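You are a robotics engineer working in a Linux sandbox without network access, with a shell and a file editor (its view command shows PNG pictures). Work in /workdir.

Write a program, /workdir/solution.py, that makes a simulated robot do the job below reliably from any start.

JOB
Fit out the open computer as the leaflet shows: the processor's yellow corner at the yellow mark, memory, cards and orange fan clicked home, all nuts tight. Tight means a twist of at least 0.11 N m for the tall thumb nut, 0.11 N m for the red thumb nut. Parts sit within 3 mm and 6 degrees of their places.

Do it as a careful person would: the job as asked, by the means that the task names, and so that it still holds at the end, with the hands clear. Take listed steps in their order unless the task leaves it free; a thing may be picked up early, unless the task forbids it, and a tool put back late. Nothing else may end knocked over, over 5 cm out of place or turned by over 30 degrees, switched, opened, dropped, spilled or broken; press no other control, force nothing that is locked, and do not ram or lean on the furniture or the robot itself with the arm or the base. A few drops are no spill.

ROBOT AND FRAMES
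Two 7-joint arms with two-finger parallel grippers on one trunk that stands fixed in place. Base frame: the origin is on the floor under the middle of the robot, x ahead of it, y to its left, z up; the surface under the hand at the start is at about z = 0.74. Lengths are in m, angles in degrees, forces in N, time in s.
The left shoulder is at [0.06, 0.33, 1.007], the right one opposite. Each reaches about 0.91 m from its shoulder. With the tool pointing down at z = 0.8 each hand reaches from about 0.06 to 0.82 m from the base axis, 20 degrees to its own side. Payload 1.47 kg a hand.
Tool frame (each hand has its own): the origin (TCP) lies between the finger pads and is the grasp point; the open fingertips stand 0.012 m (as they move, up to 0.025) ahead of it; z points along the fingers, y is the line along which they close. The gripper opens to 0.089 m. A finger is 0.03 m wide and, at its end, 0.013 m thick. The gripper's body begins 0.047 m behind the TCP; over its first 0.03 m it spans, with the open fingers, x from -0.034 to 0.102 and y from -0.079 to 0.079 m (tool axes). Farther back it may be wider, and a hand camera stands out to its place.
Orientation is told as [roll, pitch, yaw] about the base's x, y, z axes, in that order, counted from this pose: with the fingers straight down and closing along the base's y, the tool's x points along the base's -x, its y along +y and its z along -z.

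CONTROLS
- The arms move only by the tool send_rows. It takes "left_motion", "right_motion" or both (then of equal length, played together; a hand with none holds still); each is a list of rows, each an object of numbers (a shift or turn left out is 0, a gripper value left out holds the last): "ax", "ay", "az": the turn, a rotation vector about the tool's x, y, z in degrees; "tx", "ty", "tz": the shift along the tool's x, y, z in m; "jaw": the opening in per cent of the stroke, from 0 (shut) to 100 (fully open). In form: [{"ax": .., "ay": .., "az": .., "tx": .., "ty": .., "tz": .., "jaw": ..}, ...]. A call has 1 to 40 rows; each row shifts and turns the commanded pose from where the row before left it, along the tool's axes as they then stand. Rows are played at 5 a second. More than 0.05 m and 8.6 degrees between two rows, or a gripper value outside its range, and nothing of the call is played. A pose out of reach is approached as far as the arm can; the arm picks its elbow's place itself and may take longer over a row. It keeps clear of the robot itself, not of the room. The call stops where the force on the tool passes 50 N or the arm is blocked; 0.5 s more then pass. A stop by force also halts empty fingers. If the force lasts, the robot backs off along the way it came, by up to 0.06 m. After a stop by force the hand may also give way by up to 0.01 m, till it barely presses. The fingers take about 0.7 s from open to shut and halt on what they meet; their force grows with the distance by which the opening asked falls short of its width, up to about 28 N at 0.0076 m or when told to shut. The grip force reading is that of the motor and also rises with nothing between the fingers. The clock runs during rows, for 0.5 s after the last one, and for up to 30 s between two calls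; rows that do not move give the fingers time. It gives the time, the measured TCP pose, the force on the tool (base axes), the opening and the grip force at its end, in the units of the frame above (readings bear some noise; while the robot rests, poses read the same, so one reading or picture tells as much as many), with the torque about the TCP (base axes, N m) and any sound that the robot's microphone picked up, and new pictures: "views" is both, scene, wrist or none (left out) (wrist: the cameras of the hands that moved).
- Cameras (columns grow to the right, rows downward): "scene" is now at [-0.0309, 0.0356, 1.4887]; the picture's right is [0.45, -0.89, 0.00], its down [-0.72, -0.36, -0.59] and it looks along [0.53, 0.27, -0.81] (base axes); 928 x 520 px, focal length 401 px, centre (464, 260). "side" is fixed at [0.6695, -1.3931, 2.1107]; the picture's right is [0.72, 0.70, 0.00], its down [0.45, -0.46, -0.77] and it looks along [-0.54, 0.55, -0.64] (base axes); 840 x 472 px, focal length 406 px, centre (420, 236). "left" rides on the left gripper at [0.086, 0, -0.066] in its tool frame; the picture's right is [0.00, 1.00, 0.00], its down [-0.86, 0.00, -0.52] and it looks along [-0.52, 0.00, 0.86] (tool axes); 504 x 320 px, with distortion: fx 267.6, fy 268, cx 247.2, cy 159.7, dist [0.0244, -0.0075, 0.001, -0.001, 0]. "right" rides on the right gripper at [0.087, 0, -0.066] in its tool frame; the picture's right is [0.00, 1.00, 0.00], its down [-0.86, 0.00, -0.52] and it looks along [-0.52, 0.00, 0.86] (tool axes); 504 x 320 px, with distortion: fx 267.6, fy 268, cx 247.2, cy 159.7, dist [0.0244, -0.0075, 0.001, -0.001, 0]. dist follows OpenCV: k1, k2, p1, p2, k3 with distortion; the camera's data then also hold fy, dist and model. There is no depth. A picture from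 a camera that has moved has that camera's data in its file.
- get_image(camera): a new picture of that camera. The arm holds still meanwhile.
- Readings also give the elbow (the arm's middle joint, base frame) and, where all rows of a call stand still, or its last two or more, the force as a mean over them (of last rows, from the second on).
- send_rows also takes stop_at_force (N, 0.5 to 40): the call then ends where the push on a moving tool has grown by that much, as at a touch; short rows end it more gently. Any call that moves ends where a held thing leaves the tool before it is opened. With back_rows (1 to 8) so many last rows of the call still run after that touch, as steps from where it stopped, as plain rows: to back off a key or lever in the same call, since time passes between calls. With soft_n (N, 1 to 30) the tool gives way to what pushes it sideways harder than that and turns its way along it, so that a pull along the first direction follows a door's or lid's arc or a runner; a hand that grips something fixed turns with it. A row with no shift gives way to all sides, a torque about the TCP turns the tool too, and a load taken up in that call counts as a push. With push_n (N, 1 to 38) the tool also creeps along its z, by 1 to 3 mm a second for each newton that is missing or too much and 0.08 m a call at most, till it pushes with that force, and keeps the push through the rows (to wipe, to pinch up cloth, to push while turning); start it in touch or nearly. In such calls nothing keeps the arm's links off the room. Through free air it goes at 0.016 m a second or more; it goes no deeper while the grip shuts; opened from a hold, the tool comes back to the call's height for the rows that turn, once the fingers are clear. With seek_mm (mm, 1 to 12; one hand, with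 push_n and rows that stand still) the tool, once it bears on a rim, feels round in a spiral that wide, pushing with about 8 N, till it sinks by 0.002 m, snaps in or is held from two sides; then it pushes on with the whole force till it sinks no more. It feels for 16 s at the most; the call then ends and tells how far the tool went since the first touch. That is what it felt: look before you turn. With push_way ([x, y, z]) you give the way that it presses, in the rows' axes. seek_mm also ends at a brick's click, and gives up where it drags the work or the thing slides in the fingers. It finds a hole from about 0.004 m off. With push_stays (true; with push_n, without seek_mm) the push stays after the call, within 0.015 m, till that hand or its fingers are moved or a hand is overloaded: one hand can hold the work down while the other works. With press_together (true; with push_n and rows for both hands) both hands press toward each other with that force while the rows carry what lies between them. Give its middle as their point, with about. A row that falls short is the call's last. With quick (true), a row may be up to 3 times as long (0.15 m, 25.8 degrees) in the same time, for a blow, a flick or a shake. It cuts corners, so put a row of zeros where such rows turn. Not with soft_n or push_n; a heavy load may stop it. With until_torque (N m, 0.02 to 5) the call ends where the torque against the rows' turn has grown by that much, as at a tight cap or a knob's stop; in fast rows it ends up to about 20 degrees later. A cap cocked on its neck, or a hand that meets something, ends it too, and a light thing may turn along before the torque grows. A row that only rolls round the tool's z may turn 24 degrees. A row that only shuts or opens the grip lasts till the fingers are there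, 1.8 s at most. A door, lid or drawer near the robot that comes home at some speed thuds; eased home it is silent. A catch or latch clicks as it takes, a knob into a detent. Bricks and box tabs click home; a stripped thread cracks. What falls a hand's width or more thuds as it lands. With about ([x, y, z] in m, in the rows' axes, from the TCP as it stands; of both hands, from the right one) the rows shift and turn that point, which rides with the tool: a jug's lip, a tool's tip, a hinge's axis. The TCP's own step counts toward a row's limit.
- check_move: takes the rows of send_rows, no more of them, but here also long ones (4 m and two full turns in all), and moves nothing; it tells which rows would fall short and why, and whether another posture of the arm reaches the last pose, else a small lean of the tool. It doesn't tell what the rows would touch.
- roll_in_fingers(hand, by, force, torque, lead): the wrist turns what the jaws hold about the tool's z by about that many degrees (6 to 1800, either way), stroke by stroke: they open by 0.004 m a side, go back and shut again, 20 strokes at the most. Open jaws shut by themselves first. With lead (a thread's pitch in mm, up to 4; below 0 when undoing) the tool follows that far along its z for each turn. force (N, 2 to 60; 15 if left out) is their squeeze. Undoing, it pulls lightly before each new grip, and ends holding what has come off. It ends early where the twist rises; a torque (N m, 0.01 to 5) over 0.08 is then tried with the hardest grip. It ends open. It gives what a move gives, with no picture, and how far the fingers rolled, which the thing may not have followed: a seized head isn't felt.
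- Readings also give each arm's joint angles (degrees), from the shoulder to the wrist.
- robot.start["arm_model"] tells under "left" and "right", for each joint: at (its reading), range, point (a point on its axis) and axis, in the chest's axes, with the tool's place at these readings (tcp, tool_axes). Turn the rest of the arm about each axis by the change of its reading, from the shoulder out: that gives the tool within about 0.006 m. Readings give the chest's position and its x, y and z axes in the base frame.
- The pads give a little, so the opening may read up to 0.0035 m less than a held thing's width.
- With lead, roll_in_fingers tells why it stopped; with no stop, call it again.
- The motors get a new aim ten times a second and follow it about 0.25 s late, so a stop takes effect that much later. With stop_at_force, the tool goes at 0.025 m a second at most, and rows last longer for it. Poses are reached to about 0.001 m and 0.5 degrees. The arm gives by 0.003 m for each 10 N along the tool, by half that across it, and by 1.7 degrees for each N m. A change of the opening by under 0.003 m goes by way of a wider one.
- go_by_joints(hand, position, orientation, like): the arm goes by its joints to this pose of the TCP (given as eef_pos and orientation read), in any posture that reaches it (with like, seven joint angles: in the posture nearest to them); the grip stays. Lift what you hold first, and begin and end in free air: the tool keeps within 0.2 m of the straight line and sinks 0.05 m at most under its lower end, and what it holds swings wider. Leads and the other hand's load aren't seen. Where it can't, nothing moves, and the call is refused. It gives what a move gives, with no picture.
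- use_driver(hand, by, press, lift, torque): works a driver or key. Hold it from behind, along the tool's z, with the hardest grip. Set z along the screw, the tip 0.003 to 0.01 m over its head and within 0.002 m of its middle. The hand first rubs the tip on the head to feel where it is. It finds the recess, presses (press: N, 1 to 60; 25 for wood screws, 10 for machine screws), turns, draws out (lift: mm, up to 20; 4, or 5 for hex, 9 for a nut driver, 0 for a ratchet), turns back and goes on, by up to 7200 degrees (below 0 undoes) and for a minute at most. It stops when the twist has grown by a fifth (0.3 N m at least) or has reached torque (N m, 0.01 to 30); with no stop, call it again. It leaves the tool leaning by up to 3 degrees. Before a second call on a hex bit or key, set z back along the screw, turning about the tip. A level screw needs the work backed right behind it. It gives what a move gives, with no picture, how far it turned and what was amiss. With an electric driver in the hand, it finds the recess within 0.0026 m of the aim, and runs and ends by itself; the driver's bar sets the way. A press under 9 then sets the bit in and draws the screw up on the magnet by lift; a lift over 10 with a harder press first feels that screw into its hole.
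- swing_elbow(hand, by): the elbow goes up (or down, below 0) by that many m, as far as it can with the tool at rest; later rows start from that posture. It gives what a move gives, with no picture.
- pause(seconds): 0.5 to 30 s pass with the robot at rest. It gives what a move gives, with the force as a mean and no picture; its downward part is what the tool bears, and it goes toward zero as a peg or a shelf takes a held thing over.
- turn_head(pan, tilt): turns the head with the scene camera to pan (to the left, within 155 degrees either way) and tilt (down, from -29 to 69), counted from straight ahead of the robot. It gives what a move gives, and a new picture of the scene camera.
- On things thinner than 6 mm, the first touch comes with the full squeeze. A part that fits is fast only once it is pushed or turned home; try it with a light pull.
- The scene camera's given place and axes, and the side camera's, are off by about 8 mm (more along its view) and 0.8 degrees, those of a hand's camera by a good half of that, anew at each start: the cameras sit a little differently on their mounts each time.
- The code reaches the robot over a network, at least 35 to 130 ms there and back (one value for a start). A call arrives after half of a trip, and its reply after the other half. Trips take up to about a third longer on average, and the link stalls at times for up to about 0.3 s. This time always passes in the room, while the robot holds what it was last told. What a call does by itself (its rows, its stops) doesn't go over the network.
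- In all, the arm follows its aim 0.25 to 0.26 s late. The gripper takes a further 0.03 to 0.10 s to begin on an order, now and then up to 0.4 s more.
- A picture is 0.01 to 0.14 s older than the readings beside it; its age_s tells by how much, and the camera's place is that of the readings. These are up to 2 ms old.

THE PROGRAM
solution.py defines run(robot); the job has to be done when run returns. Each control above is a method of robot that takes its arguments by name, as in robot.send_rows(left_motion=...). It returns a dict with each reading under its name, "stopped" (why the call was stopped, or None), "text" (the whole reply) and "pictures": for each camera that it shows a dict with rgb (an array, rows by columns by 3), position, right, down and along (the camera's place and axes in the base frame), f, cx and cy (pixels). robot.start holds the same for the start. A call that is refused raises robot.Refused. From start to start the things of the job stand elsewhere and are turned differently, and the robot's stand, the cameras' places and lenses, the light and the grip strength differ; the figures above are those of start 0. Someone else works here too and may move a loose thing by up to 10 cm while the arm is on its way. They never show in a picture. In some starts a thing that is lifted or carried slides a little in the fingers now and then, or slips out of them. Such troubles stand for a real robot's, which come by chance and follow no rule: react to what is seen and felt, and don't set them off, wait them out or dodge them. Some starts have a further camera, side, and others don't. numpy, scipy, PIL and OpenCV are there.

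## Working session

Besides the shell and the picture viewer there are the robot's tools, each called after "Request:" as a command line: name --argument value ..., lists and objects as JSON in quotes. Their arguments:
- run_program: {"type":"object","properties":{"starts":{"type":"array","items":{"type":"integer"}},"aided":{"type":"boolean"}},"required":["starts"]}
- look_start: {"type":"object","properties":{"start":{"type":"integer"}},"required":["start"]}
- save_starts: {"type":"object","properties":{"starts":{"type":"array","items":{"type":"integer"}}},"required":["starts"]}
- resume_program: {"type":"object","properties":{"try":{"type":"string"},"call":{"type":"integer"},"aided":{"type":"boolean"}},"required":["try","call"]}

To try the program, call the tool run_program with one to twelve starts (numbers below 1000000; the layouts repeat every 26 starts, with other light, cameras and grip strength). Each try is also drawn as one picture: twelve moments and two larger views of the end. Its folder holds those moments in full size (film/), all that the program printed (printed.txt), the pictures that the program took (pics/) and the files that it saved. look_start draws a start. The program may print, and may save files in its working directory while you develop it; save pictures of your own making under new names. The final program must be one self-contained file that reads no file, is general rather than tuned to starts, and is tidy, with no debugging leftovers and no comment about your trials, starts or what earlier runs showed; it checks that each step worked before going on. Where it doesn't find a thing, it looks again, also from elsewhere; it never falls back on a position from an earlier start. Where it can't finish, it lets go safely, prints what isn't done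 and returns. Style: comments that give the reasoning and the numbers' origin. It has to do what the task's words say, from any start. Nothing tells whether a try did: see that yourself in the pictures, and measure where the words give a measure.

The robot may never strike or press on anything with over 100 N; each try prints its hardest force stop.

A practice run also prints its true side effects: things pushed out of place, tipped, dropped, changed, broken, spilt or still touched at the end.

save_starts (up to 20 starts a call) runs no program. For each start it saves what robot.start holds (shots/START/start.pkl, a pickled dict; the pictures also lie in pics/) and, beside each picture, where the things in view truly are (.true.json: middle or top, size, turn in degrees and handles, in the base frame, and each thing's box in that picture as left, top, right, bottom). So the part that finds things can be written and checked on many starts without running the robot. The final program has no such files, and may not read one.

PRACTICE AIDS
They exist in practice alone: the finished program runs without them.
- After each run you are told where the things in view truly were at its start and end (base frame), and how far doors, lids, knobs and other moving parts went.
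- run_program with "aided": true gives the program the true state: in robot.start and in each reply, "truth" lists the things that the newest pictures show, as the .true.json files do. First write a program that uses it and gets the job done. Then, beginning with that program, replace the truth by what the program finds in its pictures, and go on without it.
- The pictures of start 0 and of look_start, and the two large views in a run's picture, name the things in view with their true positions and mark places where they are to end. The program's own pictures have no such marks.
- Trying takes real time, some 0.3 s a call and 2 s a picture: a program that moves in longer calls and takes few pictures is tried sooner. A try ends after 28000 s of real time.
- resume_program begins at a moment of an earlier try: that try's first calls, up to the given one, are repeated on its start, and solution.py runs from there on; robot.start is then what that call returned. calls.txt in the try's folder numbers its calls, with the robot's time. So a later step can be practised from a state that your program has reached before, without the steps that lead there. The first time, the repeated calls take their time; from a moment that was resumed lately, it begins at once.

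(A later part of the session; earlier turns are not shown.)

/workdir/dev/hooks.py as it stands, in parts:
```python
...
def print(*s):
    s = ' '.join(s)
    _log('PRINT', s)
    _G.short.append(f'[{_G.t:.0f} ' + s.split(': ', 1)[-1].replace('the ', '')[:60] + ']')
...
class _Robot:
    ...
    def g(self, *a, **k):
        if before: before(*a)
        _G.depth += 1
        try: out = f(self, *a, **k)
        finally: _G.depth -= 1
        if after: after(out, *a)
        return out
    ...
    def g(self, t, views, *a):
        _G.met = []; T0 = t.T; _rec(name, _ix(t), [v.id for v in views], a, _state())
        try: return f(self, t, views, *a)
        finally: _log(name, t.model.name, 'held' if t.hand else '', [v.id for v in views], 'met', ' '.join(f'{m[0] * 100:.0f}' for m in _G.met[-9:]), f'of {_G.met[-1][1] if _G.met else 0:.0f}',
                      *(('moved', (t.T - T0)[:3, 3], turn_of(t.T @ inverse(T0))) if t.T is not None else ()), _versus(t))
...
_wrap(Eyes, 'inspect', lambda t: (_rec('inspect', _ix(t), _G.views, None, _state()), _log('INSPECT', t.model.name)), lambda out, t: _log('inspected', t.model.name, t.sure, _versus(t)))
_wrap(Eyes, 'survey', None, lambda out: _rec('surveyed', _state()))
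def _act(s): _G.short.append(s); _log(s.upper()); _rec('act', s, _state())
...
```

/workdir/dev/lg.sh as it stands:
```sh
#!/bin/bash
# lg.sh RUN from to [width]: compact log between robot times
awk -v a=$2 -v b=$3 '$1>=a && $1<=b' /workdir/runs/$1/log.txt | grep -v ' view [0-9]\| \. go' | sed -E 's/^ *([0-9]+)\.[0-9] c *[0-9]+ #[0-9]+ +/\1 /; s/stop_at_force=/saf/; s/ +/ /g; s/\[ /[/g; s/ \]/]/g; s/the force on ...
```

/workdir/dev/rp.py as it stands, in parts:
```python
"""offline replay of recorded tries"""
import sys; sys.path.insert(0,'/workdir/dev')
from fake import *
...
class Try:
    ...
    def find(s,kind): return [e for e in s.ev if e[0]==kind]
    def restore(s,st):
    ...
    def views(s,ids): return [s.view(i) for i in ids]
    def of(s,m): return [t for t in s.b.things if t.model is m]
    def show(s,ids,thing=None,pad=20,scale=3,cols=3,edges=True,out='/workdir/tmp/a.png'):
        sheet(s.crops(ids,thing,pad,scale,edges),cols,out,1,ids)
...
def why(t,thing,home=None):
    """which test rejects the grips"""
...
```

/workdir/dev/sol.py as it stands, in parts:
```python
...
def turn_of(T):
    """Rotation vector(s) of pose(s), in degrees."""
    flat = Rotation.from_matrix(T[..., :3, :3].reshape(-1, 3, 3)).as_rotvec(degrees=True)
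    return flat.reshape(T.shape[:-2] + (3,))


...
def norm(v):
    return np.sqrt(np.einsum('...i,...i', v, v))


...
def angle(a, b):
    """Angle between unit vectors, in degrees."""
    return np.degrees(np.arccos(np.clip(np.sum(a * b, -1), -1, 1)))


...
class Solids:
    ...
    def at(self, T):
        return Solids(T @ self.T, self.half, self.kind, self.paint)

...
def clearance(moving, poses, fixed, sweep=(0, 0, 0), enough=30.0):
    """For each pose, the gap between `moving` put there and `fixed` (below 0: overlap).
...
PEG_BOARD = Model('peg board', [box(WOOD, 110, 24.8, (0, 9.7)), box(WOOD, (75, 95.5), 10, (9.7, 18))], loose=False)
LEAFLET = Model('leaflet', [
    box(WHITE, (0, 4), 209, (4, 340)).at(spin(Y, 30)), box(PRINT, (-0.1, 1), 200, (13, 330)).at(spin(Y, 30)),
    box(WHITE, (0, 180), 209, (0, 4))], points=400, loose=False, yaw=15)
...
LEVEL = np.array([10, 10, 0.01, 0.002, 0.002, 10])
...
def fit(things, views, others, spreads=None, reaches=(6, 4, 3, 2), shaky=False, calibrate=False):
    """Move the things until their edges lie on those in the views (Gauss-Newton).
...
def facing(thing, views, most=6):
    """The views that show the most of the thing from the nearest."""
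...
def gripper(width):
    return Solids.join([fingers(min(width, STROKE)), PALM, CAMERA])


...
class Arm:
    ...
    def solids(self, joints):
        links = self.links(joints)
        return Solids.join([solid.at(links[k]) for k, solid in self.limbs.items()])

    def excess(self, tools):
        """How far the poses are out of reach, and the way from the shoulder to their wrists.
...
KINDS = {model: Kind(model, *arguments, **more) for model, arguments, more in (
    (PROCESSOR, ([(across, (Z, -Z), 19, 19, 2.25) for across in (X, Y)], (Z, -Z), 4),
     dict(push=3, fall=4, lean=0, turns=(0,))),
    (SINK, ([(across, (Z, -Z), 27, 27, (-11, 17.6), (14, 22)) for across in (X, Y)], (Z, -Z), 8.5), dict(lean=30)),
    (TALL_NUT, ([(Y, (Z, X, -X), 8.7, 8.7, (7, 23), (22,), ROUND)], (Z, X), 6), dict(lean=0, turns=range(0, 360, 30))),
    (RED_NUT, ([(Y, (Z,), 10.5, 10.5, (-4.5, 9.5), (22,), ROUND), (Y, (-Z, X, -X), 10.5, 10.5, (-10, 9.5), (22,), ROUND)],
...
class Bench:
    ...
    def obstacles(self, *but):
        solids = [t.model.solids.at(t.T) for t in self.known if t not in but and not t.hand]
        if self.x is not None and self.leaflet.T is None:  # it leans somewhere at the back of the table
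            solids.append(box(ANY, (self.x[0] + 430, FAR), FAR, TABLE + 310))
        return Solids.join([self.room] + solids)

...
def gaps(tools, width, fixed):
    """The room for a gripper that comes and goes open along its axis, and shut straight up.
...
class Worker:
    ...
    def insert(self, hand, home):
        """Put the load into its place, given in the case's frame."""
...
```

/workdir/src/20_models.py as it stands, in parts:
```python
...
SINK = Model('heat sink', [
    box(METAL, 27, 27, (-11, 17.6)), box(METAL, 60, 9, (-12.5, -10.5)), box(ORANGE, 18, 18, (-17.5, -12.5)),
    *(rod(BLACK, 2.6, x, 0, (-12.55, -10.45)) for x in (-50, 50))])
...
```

View /workdir/tmp/a.png

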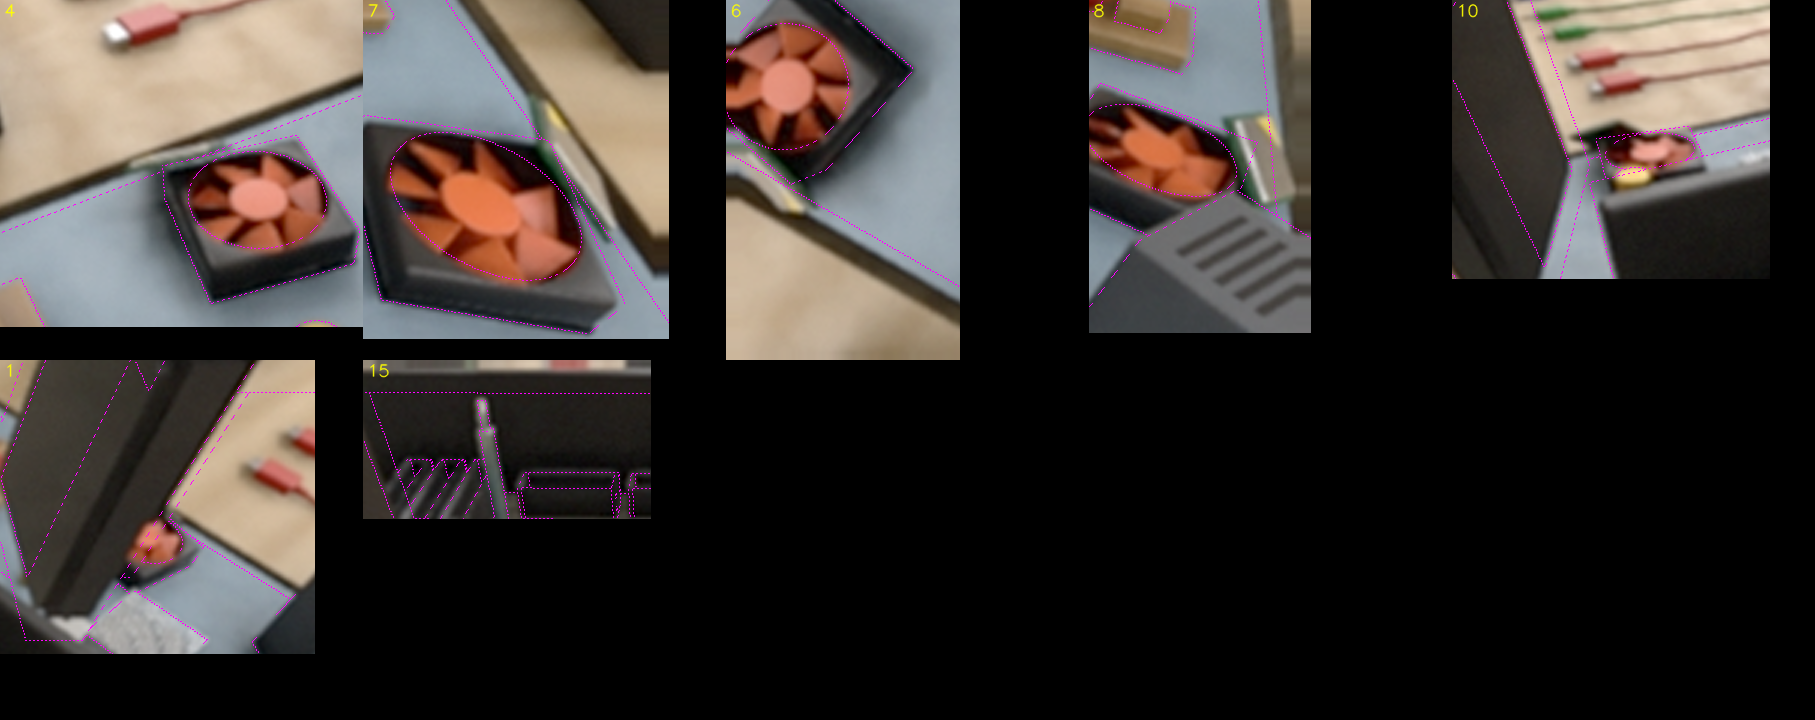

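```bash
cd /workdir && cat > tmp/t1.py <<'E'
import sys; sys.path.insert(0,'/workdir/dev')
from rp import *
t=Try('020_start324'); e=t.find('end')[0]; t.restore(e[-1]); b=t.b
p=t.of(SINK)[0]; why(t,p); print(b.x,b.y,b.leaflet.T[:3,3])
for k in b.known: 
    if norm((k.T-p.T)[:3,3])<200: print(k.model.name,k.T[:3,3],k.T[:3,0])
E
python tmp/t1.py; dev/lg.sh 020_start325 275 365 200 | grep -v 'grip \[\|INSPECT\|RECOV\|identify' | cut -c1-175 | tail -42; sed -n 60,188p src/20_models.py | grep -n -A7 "^SINK\|^PROCESSOR\|^LEAFLET"
```

```text
heat sink at [850.51  75.02 757.5 ] grips 314 finite onward [192 192] finite inserts [120   0] min [ 0. inf]
  tilt 30 excess [ 5. 82.] gap -1.3 leaflet onward [4.8 9.9] w 54.0
  tilt 30 excess [ 5. 82.] gap -1.3 leaflet onward [3.1 9.9] w 54.0
  tilt 30 excess [-3. 76.] gap -1.9 leaflet onward [ 5.  10.1] w 54.0
  tilt 30 excess [-3. 76.] gap -1.9 leaflet onward [ 3.3 10.1] w 54.0
  tilt 30 excess [13. 89.] gap -0.8 leaflet onward [ 5.3 10.4] w 54.0
  tilt 30 excess [13. 89.] gap -0.8 leaflet onward [ 3.6 10.4] w 54.0
  tilt 30 excess [ 5. 82.] gap -1.7 leaflet onward [5.4 8.7] w 54.0
  tilt 30 excess [ 5. 82.] gap -1.7 leaflet onward [2.6 8.7] w 54.0
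[338. 946.] [-122.  814.] [744.78 374.9  740.  ]
peg board [715.1  29.8 740. ] [-0. -1.  0.]
heat sink [850.51  75.02 757.5 ] [-0.14 -0.99  0.  ]
tall thumb nut [706.36 129.29 772.9 ] [-0.05  1.   -0.  ]
red thumb nut [823.25 -43.62 750.05] [ 0.75 -0.66  0.  ]
276 . se l 10 [0. 0. -45.] saf8 -> [437. 322.6 826.2] [0. -2. -90.5] F [-0.6 0.1 0.1] w49.2 dt2.6 
279 . se l 6 [0. 0. -59.8] saf16 -> [437.1 326. 885.7] [0.1 -2. -90.5] F [-0.1 0.2 0.8] w49.2 dt3.0 
279 locate_seated processor [45, 46] met 57 71 67 79 of 109 moved [0.8 1.3 -2.1] [-0.1 0. -0.] err [-0.1 0.8 -0.] yaw -91/-90 tilt 0/0
279 is_home True [-0.3 0.3 -0.] 0.0310861538296985
279 is_home True [-0.3 0.3 -0.] 0.0310861538296985
279 ===== heat sink
279 HEAT:L0
281 . se l 1 [0. 0. 0.] [70.0] -> [437. 325.8 885.3] [0. -2. -90.5] F [0.3 0.2 -0.2] w70.2 dt2.4 
285 locate heat sink [47] met 88 88 of 116 moved [0.8 -0. -0.] [-0. 0. -0.] err [0.7 -0.6 0.5] yaw 179/-1 tilt 0/0
288 . se l 7 [0. -0.8 62.4] saf4 -> [502.6 28.2 819.5] [0.2 0. 89.1] F [0.9 0.5 0.1] w70.2 dt3.3 
288 locate heat sink [47, 48] met 70 86 of 231 moved [-0.6 -0.4 -0.] [0. -0. 0.] err [0.1 -1. 0.4] yaw 179/-1 tilt 0/0
292 . se l 19 [0.4 0.6 45.] saf4 -> [504.9 27.6 775.2] [0.2 0.1 89.1] F [0.8 -0.4 0.7] w70.2 dt4.6 
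294 . se l 1 [0. 0. 0.] [0.0] -> [504.9 27.5 775.4] [0.2 0.1 89.1] F [0.3 -0.2 0.2] w53.6 dt1.4 
299 . se l 13 [0. 0. -124.5] saf16 -> [506.4 28.2 898.1] [0.2 0.1 89.1] F [0. 0.5 -1.4] w53.6 dt5.5 
299 locate heat sink held [49] met 56 56 59 22 14 26 64 67 58 of 76 moved [-0.3 -0. -0.3] [-0. 0.1 -0.] err [-0.6 -1. -1.6] yaw 179/-1 tilt 0/0
299 I0
303 locate heat sink held [50] met 45 45 56 12 13 8 48 46 33 of 84 moved [-0.8 0. -0.3] [0. -0.3 -0.1] err [1. -0.6 1.1] yaw -91/89 tilt 0/0
303 locate case [50] met 63 62 of 794 moved [0.9 -0.1 -0.] [0. -0. 0.1] err [1.3 -0.6 0.] yaw -90/-90 tilt 0/0
308 . se l 9 [1.5 0.1 84.3] saf4 -> [438.9 320.5 813.5] [-0.1 -0.1 179.3] F [0.5 -0.5 -2.8] w53.6 dt4.9 
308 locate heat sink held [51] met 63 of 89 moved [0. -0. 0.1] [0. -0. -0.] err [0.3 1.5 -0.9] yaw -91/89 tilt 0/0
308 locate case [50, 51] met 49 58 of 1400 moved [0.1 -0.1 -0.] [0. -0. 0.] err [1.4 -0.7 0.] yaw -90/-90 tilt 0/0
309 . se l 1 [-0. 0.1 5.9] saf4 -> [439.1 317.7 808.7] [-0.1 -0.1 179.3] F [0.1 0.5 -1.] w53.6 dt1.3 
312 . se l 12 [-0. -0. 16.] saf4 -> [439.3 320.5 797.6] [0.2 -0.2 179.3] F [-0.1 0.3 -0.1] w53.6 dt2.9 STOP stopped in row 12 (left hand): touch
314 . se l 8 [0. 0. 0.] soft_n=2 push_n=6 -> [439.4 320.5 797.6] [0.2 -0.2 179.4] F [-1.4 1.2 4.1] w53.6 dt2.2 
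317 . se l 1 [0. 0. 0.] [69.6] -> [438.8 320.6 798.7] [0.2 -0.2 179.4] F [0. -0.5 -0.3] w69.5 dt2.5 
319 . se l 10 [0. -0. -45.] saf8 -> [438.2 320.4 839.2] [0.2 -0.2 179.4] F [0.1 0. -0.2] w69.5 dt2.6 
321 . se l 5 [0. 0. -40.2] saf16 -> [439.7 321. 880.5] [0.2 -0.1 179.4] F [0.2 1.1 0.2] w69.5 dt2.2 
321 locate_seated heat sink [52, 53] met 62 51 73 72 of 185 moved [0.4 -0.9 -0.4] [0.1 -0.3 0.] err [1.2 0.6 -0.2] yaw -91/89 tilt 0/0
321 is_home False [0.8 0.8 2.8] 0.2542449628273992
328 locate_seated heat sink [54, 55, 56] met 63 39 82 82 of 266 moved [-0.3 -0.5 0.4] [0.4 -0.1 -0.1] err [0.9 0.1 0.2] yaw -91/89 tilt 0/0
328 is_home False [0.9 0.6 3.2] 0.3892161509800446
328 PRESS
330 . se l 1 [0. 0. 0.] [0.0] -> [399.5 305.8 914.2] [0.1 -15. 30.1] F [0.8 -0.3 -0.1] w0.0 dt2.1 
337 . se l 6 [0. 0. 58.1] saf4 -> [438.9 319.7 830.2] [0. 0.1 -150.1] F [0.4 -0.5 -0.7] w0.0 dt2.9 
339 . se l 11 [0. 0. 16.] saf4 -> [438.4 319.5 821.8] [0. 0.2 -150.1] F [-0.2 0.8 -0.6] w0.0 dt1.9 STOP stopped in row 7 (left hand): touch
344 . se l 24 [0.9 0.7 0.] push_n=6 -> [441.3 319. 818.2] [0. 0.1 -150.1] F [-3.7 0.3 7.5] w0.0 dt5.3 
348 . se l 8 [-0. 0. -70.] saf16 -> [440.1 317.8 886.5] [0. 0.2 -150.1] F [-0.7 0.3 0.] w0.0 dt3.4 
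354 locate_seated heat sink [57, 58, 59] met 64 67 70 72 of 293 moved [-0. 0.8 -3.2] [-0.3 0. 0.3] err [0.8 -0.1 -0.] yaw -90/90 tilt 0/0
354 is_home True [0.4 0.3 -0.] 0.03433872563391228
70:PROCESSOR = Model('processor', [
71-    box(GREEN, 19, 19, (-2.25, -0.75)), box(METAL, 16.5, 16.5, (-0.75, 2.25)),
72-    box(YELLOW, (-16.3, -3.8), (-16.3, -3.8), (2, 2.3), WEDGE)])
73:SINK = Model('heat sink', [
74-    box(METAL, 27, 27, (-11, 17.6)), box(METAL, 60, 9, (-12.5, -10.5)), box(ORANGE, 18, 18, (-17.5, -12.5)),
75-    *(rod(BLACK, 2.6, x, 0, (-12.55, -10.45)) for x in (-50, 50))])
76-TALL_NUT = Model('tall thumb nut', [
77-    rod(GOLD, 8.7, 0, 0, (12, 23)), rod(GOLD, 5.1, 0, 0, (-23.5, 12)), rod(BLACK, 2.5, 0, 0, (-23.55, -22))])
78-RED_NUT = Model('red thumb nut', [
79-    rod(RED, 10.5, 0, 0, (-0.6, 9.5)), rod(RED, 6.6, 0, 0, (-10, -0.6)), rod(BLACK, 2.5, 0, 0, (-10.05, -9))])
80-TOP_FAN = Model('orange fan', [box(BLACK, 29.7, 29.7, (-9.5, 9.2)), rod(ORANGE, 27, 0, 0, (0, 9.4))])
--
106:LEAFLET = Model('leaflet', [
107-    box(WHITE, (0, 4), 209, (4, 340)).at(spin(Y, 30)), box(PRINT, (-0.1, 1), 200, (13, 330)).at(spin(Y, 30)),
108-    box(WHITE, (0, 180), 209, (0, 4))], points=400, loose=False, yaw=15)
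109-# Where parts normally stand in the rack; a search begins there as well as everywhere else.
110-RACK_SLOTS = {MEMORY: pose([(-126.8, 0, 28), (-84.8, 0, 28)]), NETWORK: pose([(-48.8, 13, 44)], -90 * Z),
111-              GRAPHICS: pose([(-6.2, 7.5, 44)], -90 * Z), DISK: pose([(x, 0, 47) for x in (42.5, 84.5, 126.5)], 90 * Z)}
112-
113-
```

```bash
cd /workdir && sed -n 1,70p src/20_models.py; sed -n 172,188p src/20_models.py
```

```text
# -------------------------------------------------------------------- models
# All sizes were measured in the hand cameras' pictures.  A part's frame has its origin in
# the middle of the part and, when the part is home, the axes of the case.

# A paint looks different where it faces up and where it faces sideways, so it has two shades.
SHADES, SIDE = 30, 1
(ANY, CLOTH, GREEN, BLUE, RED, YELLOW, ORANGE, WOOD, BLACK, DARK, METAL, WHITE, TEAL, GOLD,
 PRINT) = range(0, SHADES, 2)


def box(paint, x, y, z, kind=BOX):
    """Each extent is (from, to), or one number for that much to either side of 0."""
    ends = np.array([sorted(e) if np.ndim(e) else (-e, e) for e in (x, y, z)], float)
    return Solids(pose(ends.mean(1))[None], np.diff(ends).T / 2, np.array([kind]), np.array([paint]))


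def rod(paint, radius, x, y, z):
    """The one coordinate that is given as (from, to) names the axis."""
    axis = [np.ndim(e) for e in (x, y, z)].index(1)
    solid = box(paint, radius, radius, np.ptp((x, y, z)[axis]) / 2, ROD)
    return solid.at(pose([np.mean(e) for e in (x, y, z)], (90 * Y, 90 * X, 0 * Z)[axis]))


def tray(paint, x, y, z, wall):
    """Four walls, given by their outer faces."""
    return Solids.join([box(paint, (x[0], x[0] + wall), y, z), box(paint, (x[1] - wall, x[1]), y, z),
                        box(paint, x, (y[0], y[0] + wall), z), box(paint, x, (y[1] - wall, y[1]), z)])


def edges_of(half, kind):
    """Points and directions along the edges of one solid, about 4 mm apart."""
    if kind == ROD:
        turn = np.linspace(0, 2 * np.pi, int(8 + half[0]), endpoint=False)
        c, s = np.cos(turn), np.sin(turn)
        return [np.column_stack([c * half[0], s * half[0], 0 * c + z, -s, c, 0 * c])
                for z in (-half[2], half[2])]
    ring = [(-1, -1), (1, -1), (1, 1), (-1, 1)] if kind == BOX else [(-1, -1), (1, -1), (-1, 1)]
    lines = [((*a, z), (*b, z)) for a, b in zip(ring, ring[1:] + ring[:1]) for z in (-1, 1)]
    out = []
    for a, b in half * np.array(lines + [((*a, -1), (*a, 1)) for a in ring]):
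        count = int(min(norm(b - a) / 4 + 0.3, 20))
        share = (np.arange(count)[:, None] + 1) / (count + 1)
        out.append(np.hstack([a + share * (b - a), np.tile(unit(b - a), (count, 1))]))
    return out


def skin_of(solids, count):
    """Points spread evenly over the outside: places, normals, paints and the area of each."""
    faces = 4 * solids.half.prod(1, keepdims=True) / solids.half
    pick = np.searchsorted(np.cumsum(faces) / faces.sum(), RANDOM.random(20 * count))
    which, axis = np.divmod(pick, 3)
    normal = np.eye(3)[axis] * RANDOM.choice((-1, 1), (len(pick), 1))
    p = np.where(normal != 0, normal, RANDOM.uniform(-1, 1, normal.shape))
    curved = (solids.kind[which] == ROD) & (axis < 2)
    p[curved, :2] = normal[curved, :2] = unit(p[curved, :2])
    R = solids.T[which, :3, :3]
    normal = np.einsum('nij,nj->ni', R, normal)
    p = np.einsum('nij,nj->ni', R, p * solids.half[which]) + solids.T[which, :3, 3]
    keep = np.flatnonzero(solids.contain(p - 0.02 * normal) & ~solids.contain(p + 0.02 * normal))
    area = 2 * faces.sum() * len(keep) / len(p)
    # Farthest-point thinning spreads them much more evenly than chance would.
    spots, chosen = np.hstack([p, 5 * normal])[keep], [0]
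    gap = norm(spots - spots[0])
    while len(chosen) < min(count, len(keep)):
        chosen.append(gap.argmax())
        gap = np.minimum(gap, norm(spots - spots[chosen[-1]]))
    keep = keep[chosen]
    return p[keep], normal[keep], solids.paint[which[keep]], area / len(keep)



def fingertip(width):
    """How far the fingertips stand ahead of the TCP; they swing on 55 mm links."""
    return np.sqrt(55 ** 2 - (width / 2 - 9.035) ** 2) - 30.039


def fingers(width):
    y, tip = width / 2, fingertip(width)
    one = Solids.join([box(ANY, 16, (y, y + 6), (tip - 41, tip)), box(ANY, 9, (y, y + 12.5), (tip - 41, tip - 5)),
                       box(ANY, 15, (y, y + 17), (tip - 52, tip - 38)),
                       box(ANY, 15, (y, y + 30), (tip - 70, tip - 52))])
    return Solids.join([one, one.at(spin(Z, 180))])


PALM = Solids.join([box(ANY, (-27, 36), 51, (-155, -47)), box(ANY, 8, 85, (-90, -44)),
                    box(ANY, (-57, -27), 17, (-120, -84)), rod(ANY, 42, 0, 0, (-270, -155))])
CAMERA = Solids.join([box(ANY, (73, 111), 21, (-100, -67)), box(ANY, (36, 90), 17, (-128, -95))])
```

```bash
cd /workdir && cat > tmp/t1.py <<'E'
import sys; sys.path.insert(0,'/workdir/dev')
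from rp import *
t=Try('020_start324'); e=t.find('end')[0]; t.restore(e[-1]); b=t.b
p=t.of(SINK)[0]; g=KINDS[SINK].grips; tools=p.T@g['T']; tilt=angle(tools[:,:3,2],-Z)
L=LEAFLET.solids.at(b.leaflet.T); print(b.leaflet.T[:3])
ex=b.left.arm.excess(tools)[0]
for k in np.flatnonzero((tilt<65)&(ex<12)):
    T=tools[k]; G=gripper(60)
    a=[clearance(G[i:i+1],T,L,-150*T[:3,2])[0] for i in range(len(G))]; u=[clearance(G[i:i+1],T,L,150*Z)[0] for i in range(len(G))]; s=[clearance(G[i:i+1],T,L)[0] for i in range(len(G))]
    print('tilt %.0f ex %.0f'%(tilt[k],ex[k]),T[:3,3],'camup %.1f'%T[2,0],'axis %.1f(%d) up %.1f(%d) still %.1f(%d)'%(min(a),np.argmin(a),min(u),np.argmin(u),min(s),np.argmin(s)),'all %.1f'%gaps(T[None],54,b.obstacles(p))[0])
ids=[v.id for v in facing(p,t.views(t.raw),40)][:6]
t.show(ids[:3],p,pad=110,scale=2,cols=3)
E
python tmp/t1.py
```

```text
[[  1.     0.01  -0.   744.78]
 [ -0.01   1.     0.   374.9 ]
 [  0.    -0.     1.   740.  ]]
tilt 60 ex -40 [844.79  75.84 784.2 ] camup 0.9 axis -4.4(9) up -4.4(9) still -4.4(9) all -4.4
tilt 60 ex -40 [844.79  75.84 784.2 ] camup -0.9 axis -4.4(9) up -4.4(9) still -4.4(9) all -26.6
tilt 60 ex -32 [852.71  74.71 784.2 ] camup 0.9 axis -4.2(9) up -4.2(9) still -4.2(9) all -4.2
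tilt 60 ex -32 [852.71  74.71 784.2 ] camup -0.9 axis -4.2(9) up -4.2(9) still -4.2(9) all -25.6
tilt 60 ex -47 [836.87  76.96 784.2 ] camup 0.9 axis -4.7(9) up -4.7(9) still -4.7(9) all -4.7
tilt 60 ex -47 [836.87  76.96 784.2 ] camup -0.9 axis -4.7(9) up -4.7(9) still -4.7(9) all -26.6
tilt 45 ex -29 [845.65  75.71 786.52] camup 0.7 axis -2.9(9) up -2.9(9) still -2.9(9) all -2.9
tilt 45 ex -29 [845.65  75.71 786.52] camup -0.7 axis -2.9(9) up -2.9(9) still -2.9(9) all -2.9
tilt 45 ex -21 [853.57  74.59 786.52] camup 0.7 axis -2.5(9) up -2.5(9) still -2.5(9) all -2.5
tilt 45 ex -21 [853.57  74.59 786.52] camup -0.7 axis -2.5(9) up -2.5(9) still -2.5(9) all -2.5
tilt 45 ex -36 [837.73  76.84 786.52] camup 0.7 axis -3.3(9) up -3.3(9) still -3.3(9) all -3.3
tilt 45 ex -36 [837.73  76.84 786.52] camup -0.7 axis -3.3(9) up -3.3(9) still -3.3(9) all -3.3
tilt 30 ex 5 [846.98  75.52 787.1 ] camup 0.5 axis -1.3(9) up -1.3(9) still -1.3(9) all -1.3
tilt 30 ex 5 [846.98  75.52 787.1 ] camup -0.5 axis -1.3(9) up -1.3(9) still -1.3(9) all -1.3
tilt 30 ex -3 [839.06  76.65 787.1 ] camup 0.5 axis -1.9(9) up -1.9(9) still -1.9(9) all -1.9
tilt 30 ex -3 [839.06  76.65 787.1 ] camup -0.5 axis -1.9(9) up -1.9(9) still -1.9(9) all -1.9
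tilt 60 ex -37 [845.16  75.78 776.2 ] camup 0.9 axis -4.9(9) up -4.9(9) still -4.9(9) all -4.9
tilt 60 ex -37 [845.16  75.78 776.2 ] camup -0.9 axis -4.9(9) up -4.9(9) still -4.9(9) all -34.6
tilt 60 ex -30 [853.09  74.66 776.2 ] camup 0.9 axis -4.6(9) up -4.6(9) still -4.6(9) all -4.6
tilt 60 ex -30 [853.09  74.66 776.2 ] camup -0.9 axis -4.6(9) up -4.6(9) still -4.6(9) all -32.3
tilt 60 ex -45 [837.24  76.91 776.2 ] camup 0.9 axis -5.1(9) up -5.1(9) still -5.1(9) all -5.1
tilt 60 ex -45 [837.24  76.91 776.2 ] camup -0.9 axis -5.1(9) up -5.1(9) still -5.1(9) all -34.6
tilt 45 ex -27 [845.65  75.71 778.52] camup 0.7 axis -3.3(9) up -3.3(9) still -3.3(9) all -3.3
tilt 45 ex -27 [845.65  75.71 778.52] camup -0.7 axis -3.3(9) up -3.3(9) still -3.3(9) all -3.3
tilt 45 ex -20 [853.57  74.59 778.52] camup 0.7 axis -2.9(9) up -2.9(9) still -2.9(9) all -2.9
tilt 45 ex -20 [853.57  74.59 778.52] camup -0.7 axis -2.9(9) up -2.9(9) still -2.9(9) all -2.9
tilt 45 ex -35 [837.73  76.84 778.52] camup 0.7 axis -3.7(9) up -3.7(9) still -3.7(9) all -3.7
tilt 45 ex -35 [837.73  76.84 778.52] camup -0.7 axis -3.7(9) up -3.7(9) still -3.7(9) all -3.7
tilt 30 ex 5 [846.45  75.6  779.1 ] camup 0.5 axis -1.7(9) up -1.7(9) still -1.7(9) all -1.7
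tilt 30 ex 5 [846.45  75.6  779.1 ] camup -0.5 axis -1.7(9) up -1.7(9) still -1.7(9) all -1.7
tilt 30 ex -3 [838.53  76.72 779.1 ] camup 0.5 axis -2.2(9) up -2.2(9) still -2.2(9) all -2.2
tilt 30 ex -3 [838.53  76.72 779.1 ] camup -0.5 axis -2.2(9) up -2.2(9) still -2.2(9) all -2.2
```

View /workdir/tmp/a.png

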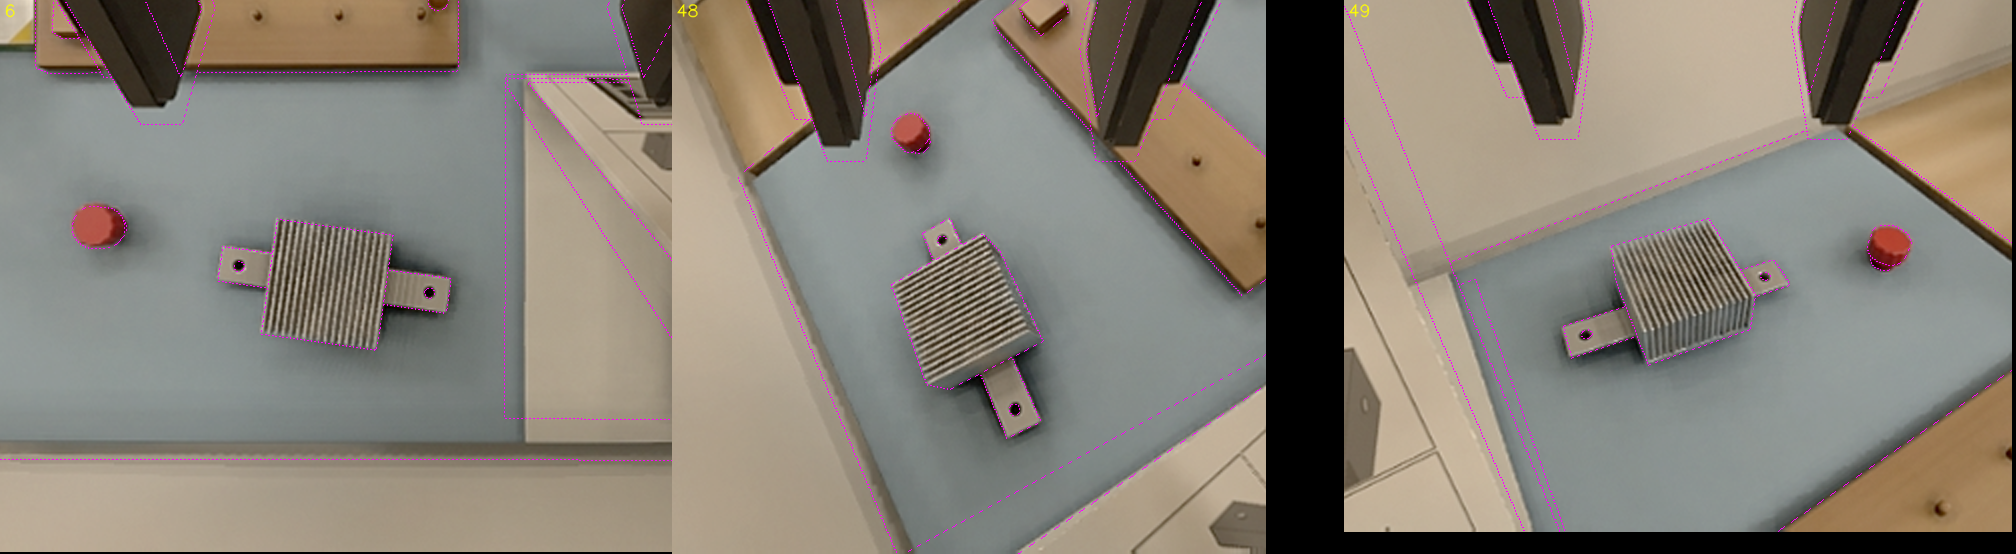

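```bash
cd /workdir && ls runs/020_start324/film | head -20; cat > tmp/t1.py <<'E'
import sys; sys.path.insert(0,'/workdir/dev')
from rp import *
im=cv2.imread('start0/pics/000_scene.png'); print(im.shape)
a=cv2.imread('start0/pics/000_side.png')
f=sorted(glob.glob('runs/020_start324/film/*'))
c=cv2.imread(f[7]); print(c.shape,f[7])
H=600
out=np.hstack([cv2.resize(x,None,fx=H/x.shape[0],fy=H/x.shape[0]) for x in (im,c)])
cv2.imwrite('tmp/a.png',out)
E
python tmp/t1.py
```

```text
00_0s.png
01_17s.png
02_31s.png
03_50s.png
04_68s.png
05_131s.png
06_152s.png
07_182s.png
08_212s.png
09_254s.png
10_284s.png
11_319s.png
(520, 928, 3)
(400, 640, 3) runs/020_start324/film/07_182s.png
```

View /workdir/tmp/a.png

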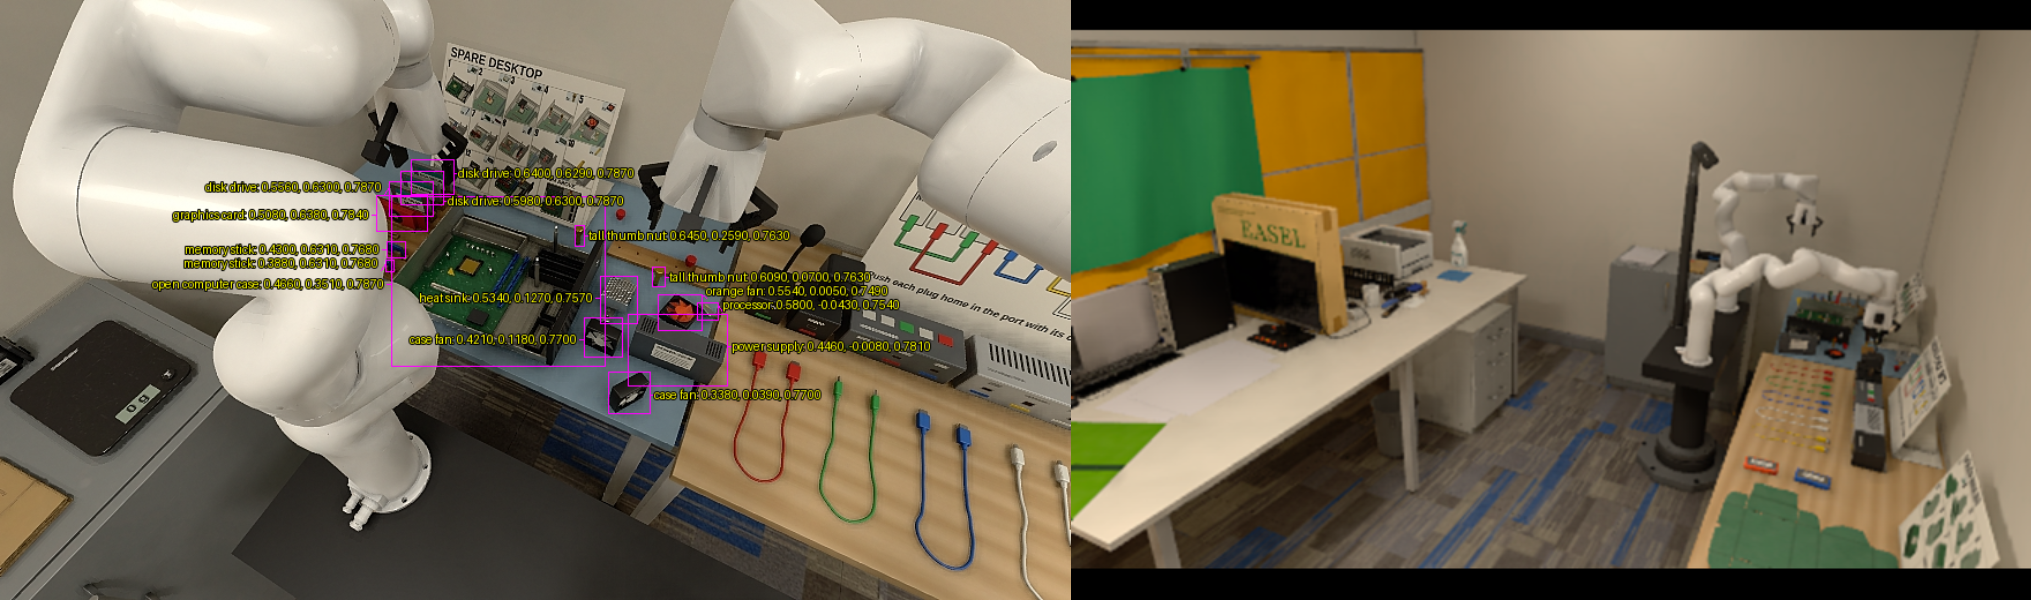

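```bash
cd /workdir && ls runs | tr '\n' ' '; cat > tmp/t1.py <<'E'
import sys; sys.path.insert(0,'/workdir/dev')
from rp import *
for s in (312,313,316,317,318,319,322,324,325,327,328):
    t=Try(f'020_start{s}'); e=t.find('surveyed')[0]; t.restore(e[-1]); b=t.b
    T=b.leaflet.T.copy(); vs=[v for v in t.views(range(25)) if v.hand is b.left]
    m=fit([b.leaflet],vs,b.known,[LEVEL],(16,10,6,4,2))
    print(s,b.x,b.y,T[:2,3],'yaw %.1f'%turn_of(T)[2],'refit',(b.leaflet.T-T)[:2,3],'%.1f'%turn_of(b.leaflet.T)[2],np.round(m,2),'peg',t.of(PEG_BOARD)[0].T[:2,3])
t=Try(f'020_start324'); e=t.find('surveyed')[0]; t.restore(e[-1]); b=t.b
t.show([v.id for v in facing(b.leaflet,t.views(range(25)),8)]+[6],scale=1,cols=3)
E
python tmp/t1.py
```

```text
003_start5 004_start0 006_start11 006_start15 006_start21 006_start25 007_start11 007_start22 007_start25 008_start22 009_start22 010_start11 011_start9 013_start11 013_start139 013_start141 013_start193 013_start89 014_start113 014_start165 014_start87 015_start139 015_start165 015_start193 015_start217 016_start0 016_start1 016_start10 016_start12 016_start15 016_start17 016_start18 016_start2 016_start21 016_start4 016_start5 016_start7 017_start9 018_start0 018_start9 019_start295 019_start297 019_start299 020_start312 020_start313 020_start314 020_start316 020_start317 020_start318 020_start319 020_start322 020_start324 020_start325 020_start327 020_start328 312 [290. 890.] [-66. 862.] [681.73 467.64] yaw -0.4 refit [0.55 0.61] -0.5 [  0.34 558.  ] peg [664.87  80.19]
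313 [338. 930.] [-114.  798.] [726.01 436.08] yaw -0.2 refit [ 0.28 -0.37] 0.3 [  0.32 669.  ] peg [719.96  49.4 ]
316 [290. 898.] [-162.  766.] [706.15 336.48] yaw -3.9 refit [-2.65  3.57] -3.6 [  0.14 639.  ] peg [665.31 -19.92]
317 [250. 826.] [-114.  806.] [645.28 401.62] yaw -0.2 refit [0.05 0.01] -0.2 [  0.36 854.  ] peg [615.25  29.53]
318 [298. 874.] [-154.  750.] [693.15 333.74] yaw -0.1 refit [0.17 0.87] 0.1 [  0.25 763.  ] peg [667.13  -9.61]
319 [346. 922.] [-154.  750.] [733.86 346.55] yaw -0.9 refit [-0.28  1.6 ] -0.5 [  0.25 852.  ] peg [714.95 -20.18]
322 [250. 834.] [-106.  806.] [643.4  384.17] yaw 0.4 refit [0.27 1.33] 0.1 [  0.21 771.  ] peg [614.53  29.94]
324 [338. 946.] [-122.  814.] [744.78 374.9 ] yaw -0.5 refit [-1.28  7.9 ] 0.2 [  0.31 577.  ] peg [715.1  29.8]
325 [234. 842.] [-178.  766.] [643.42 333.4 ] yaw 0.1 refit [0.2  0.32] 0.2 [  0.28 553.  ] peg [615.36 -20.59]
327 [298. 882.] [-146.  750.] [692.71 359.95] yaw -1.1 refit [-0.11 -3.41] -1.1 [  0.32 914.  ] peg [665.4  -20.16]
328 [298. 874.] [-106.  790.] [693.14 382.7 ] yaw -0.1 refit [ 0.41 -0.12] 0.3 [  0.24 760.  ] peg [665.29  29.53]
```

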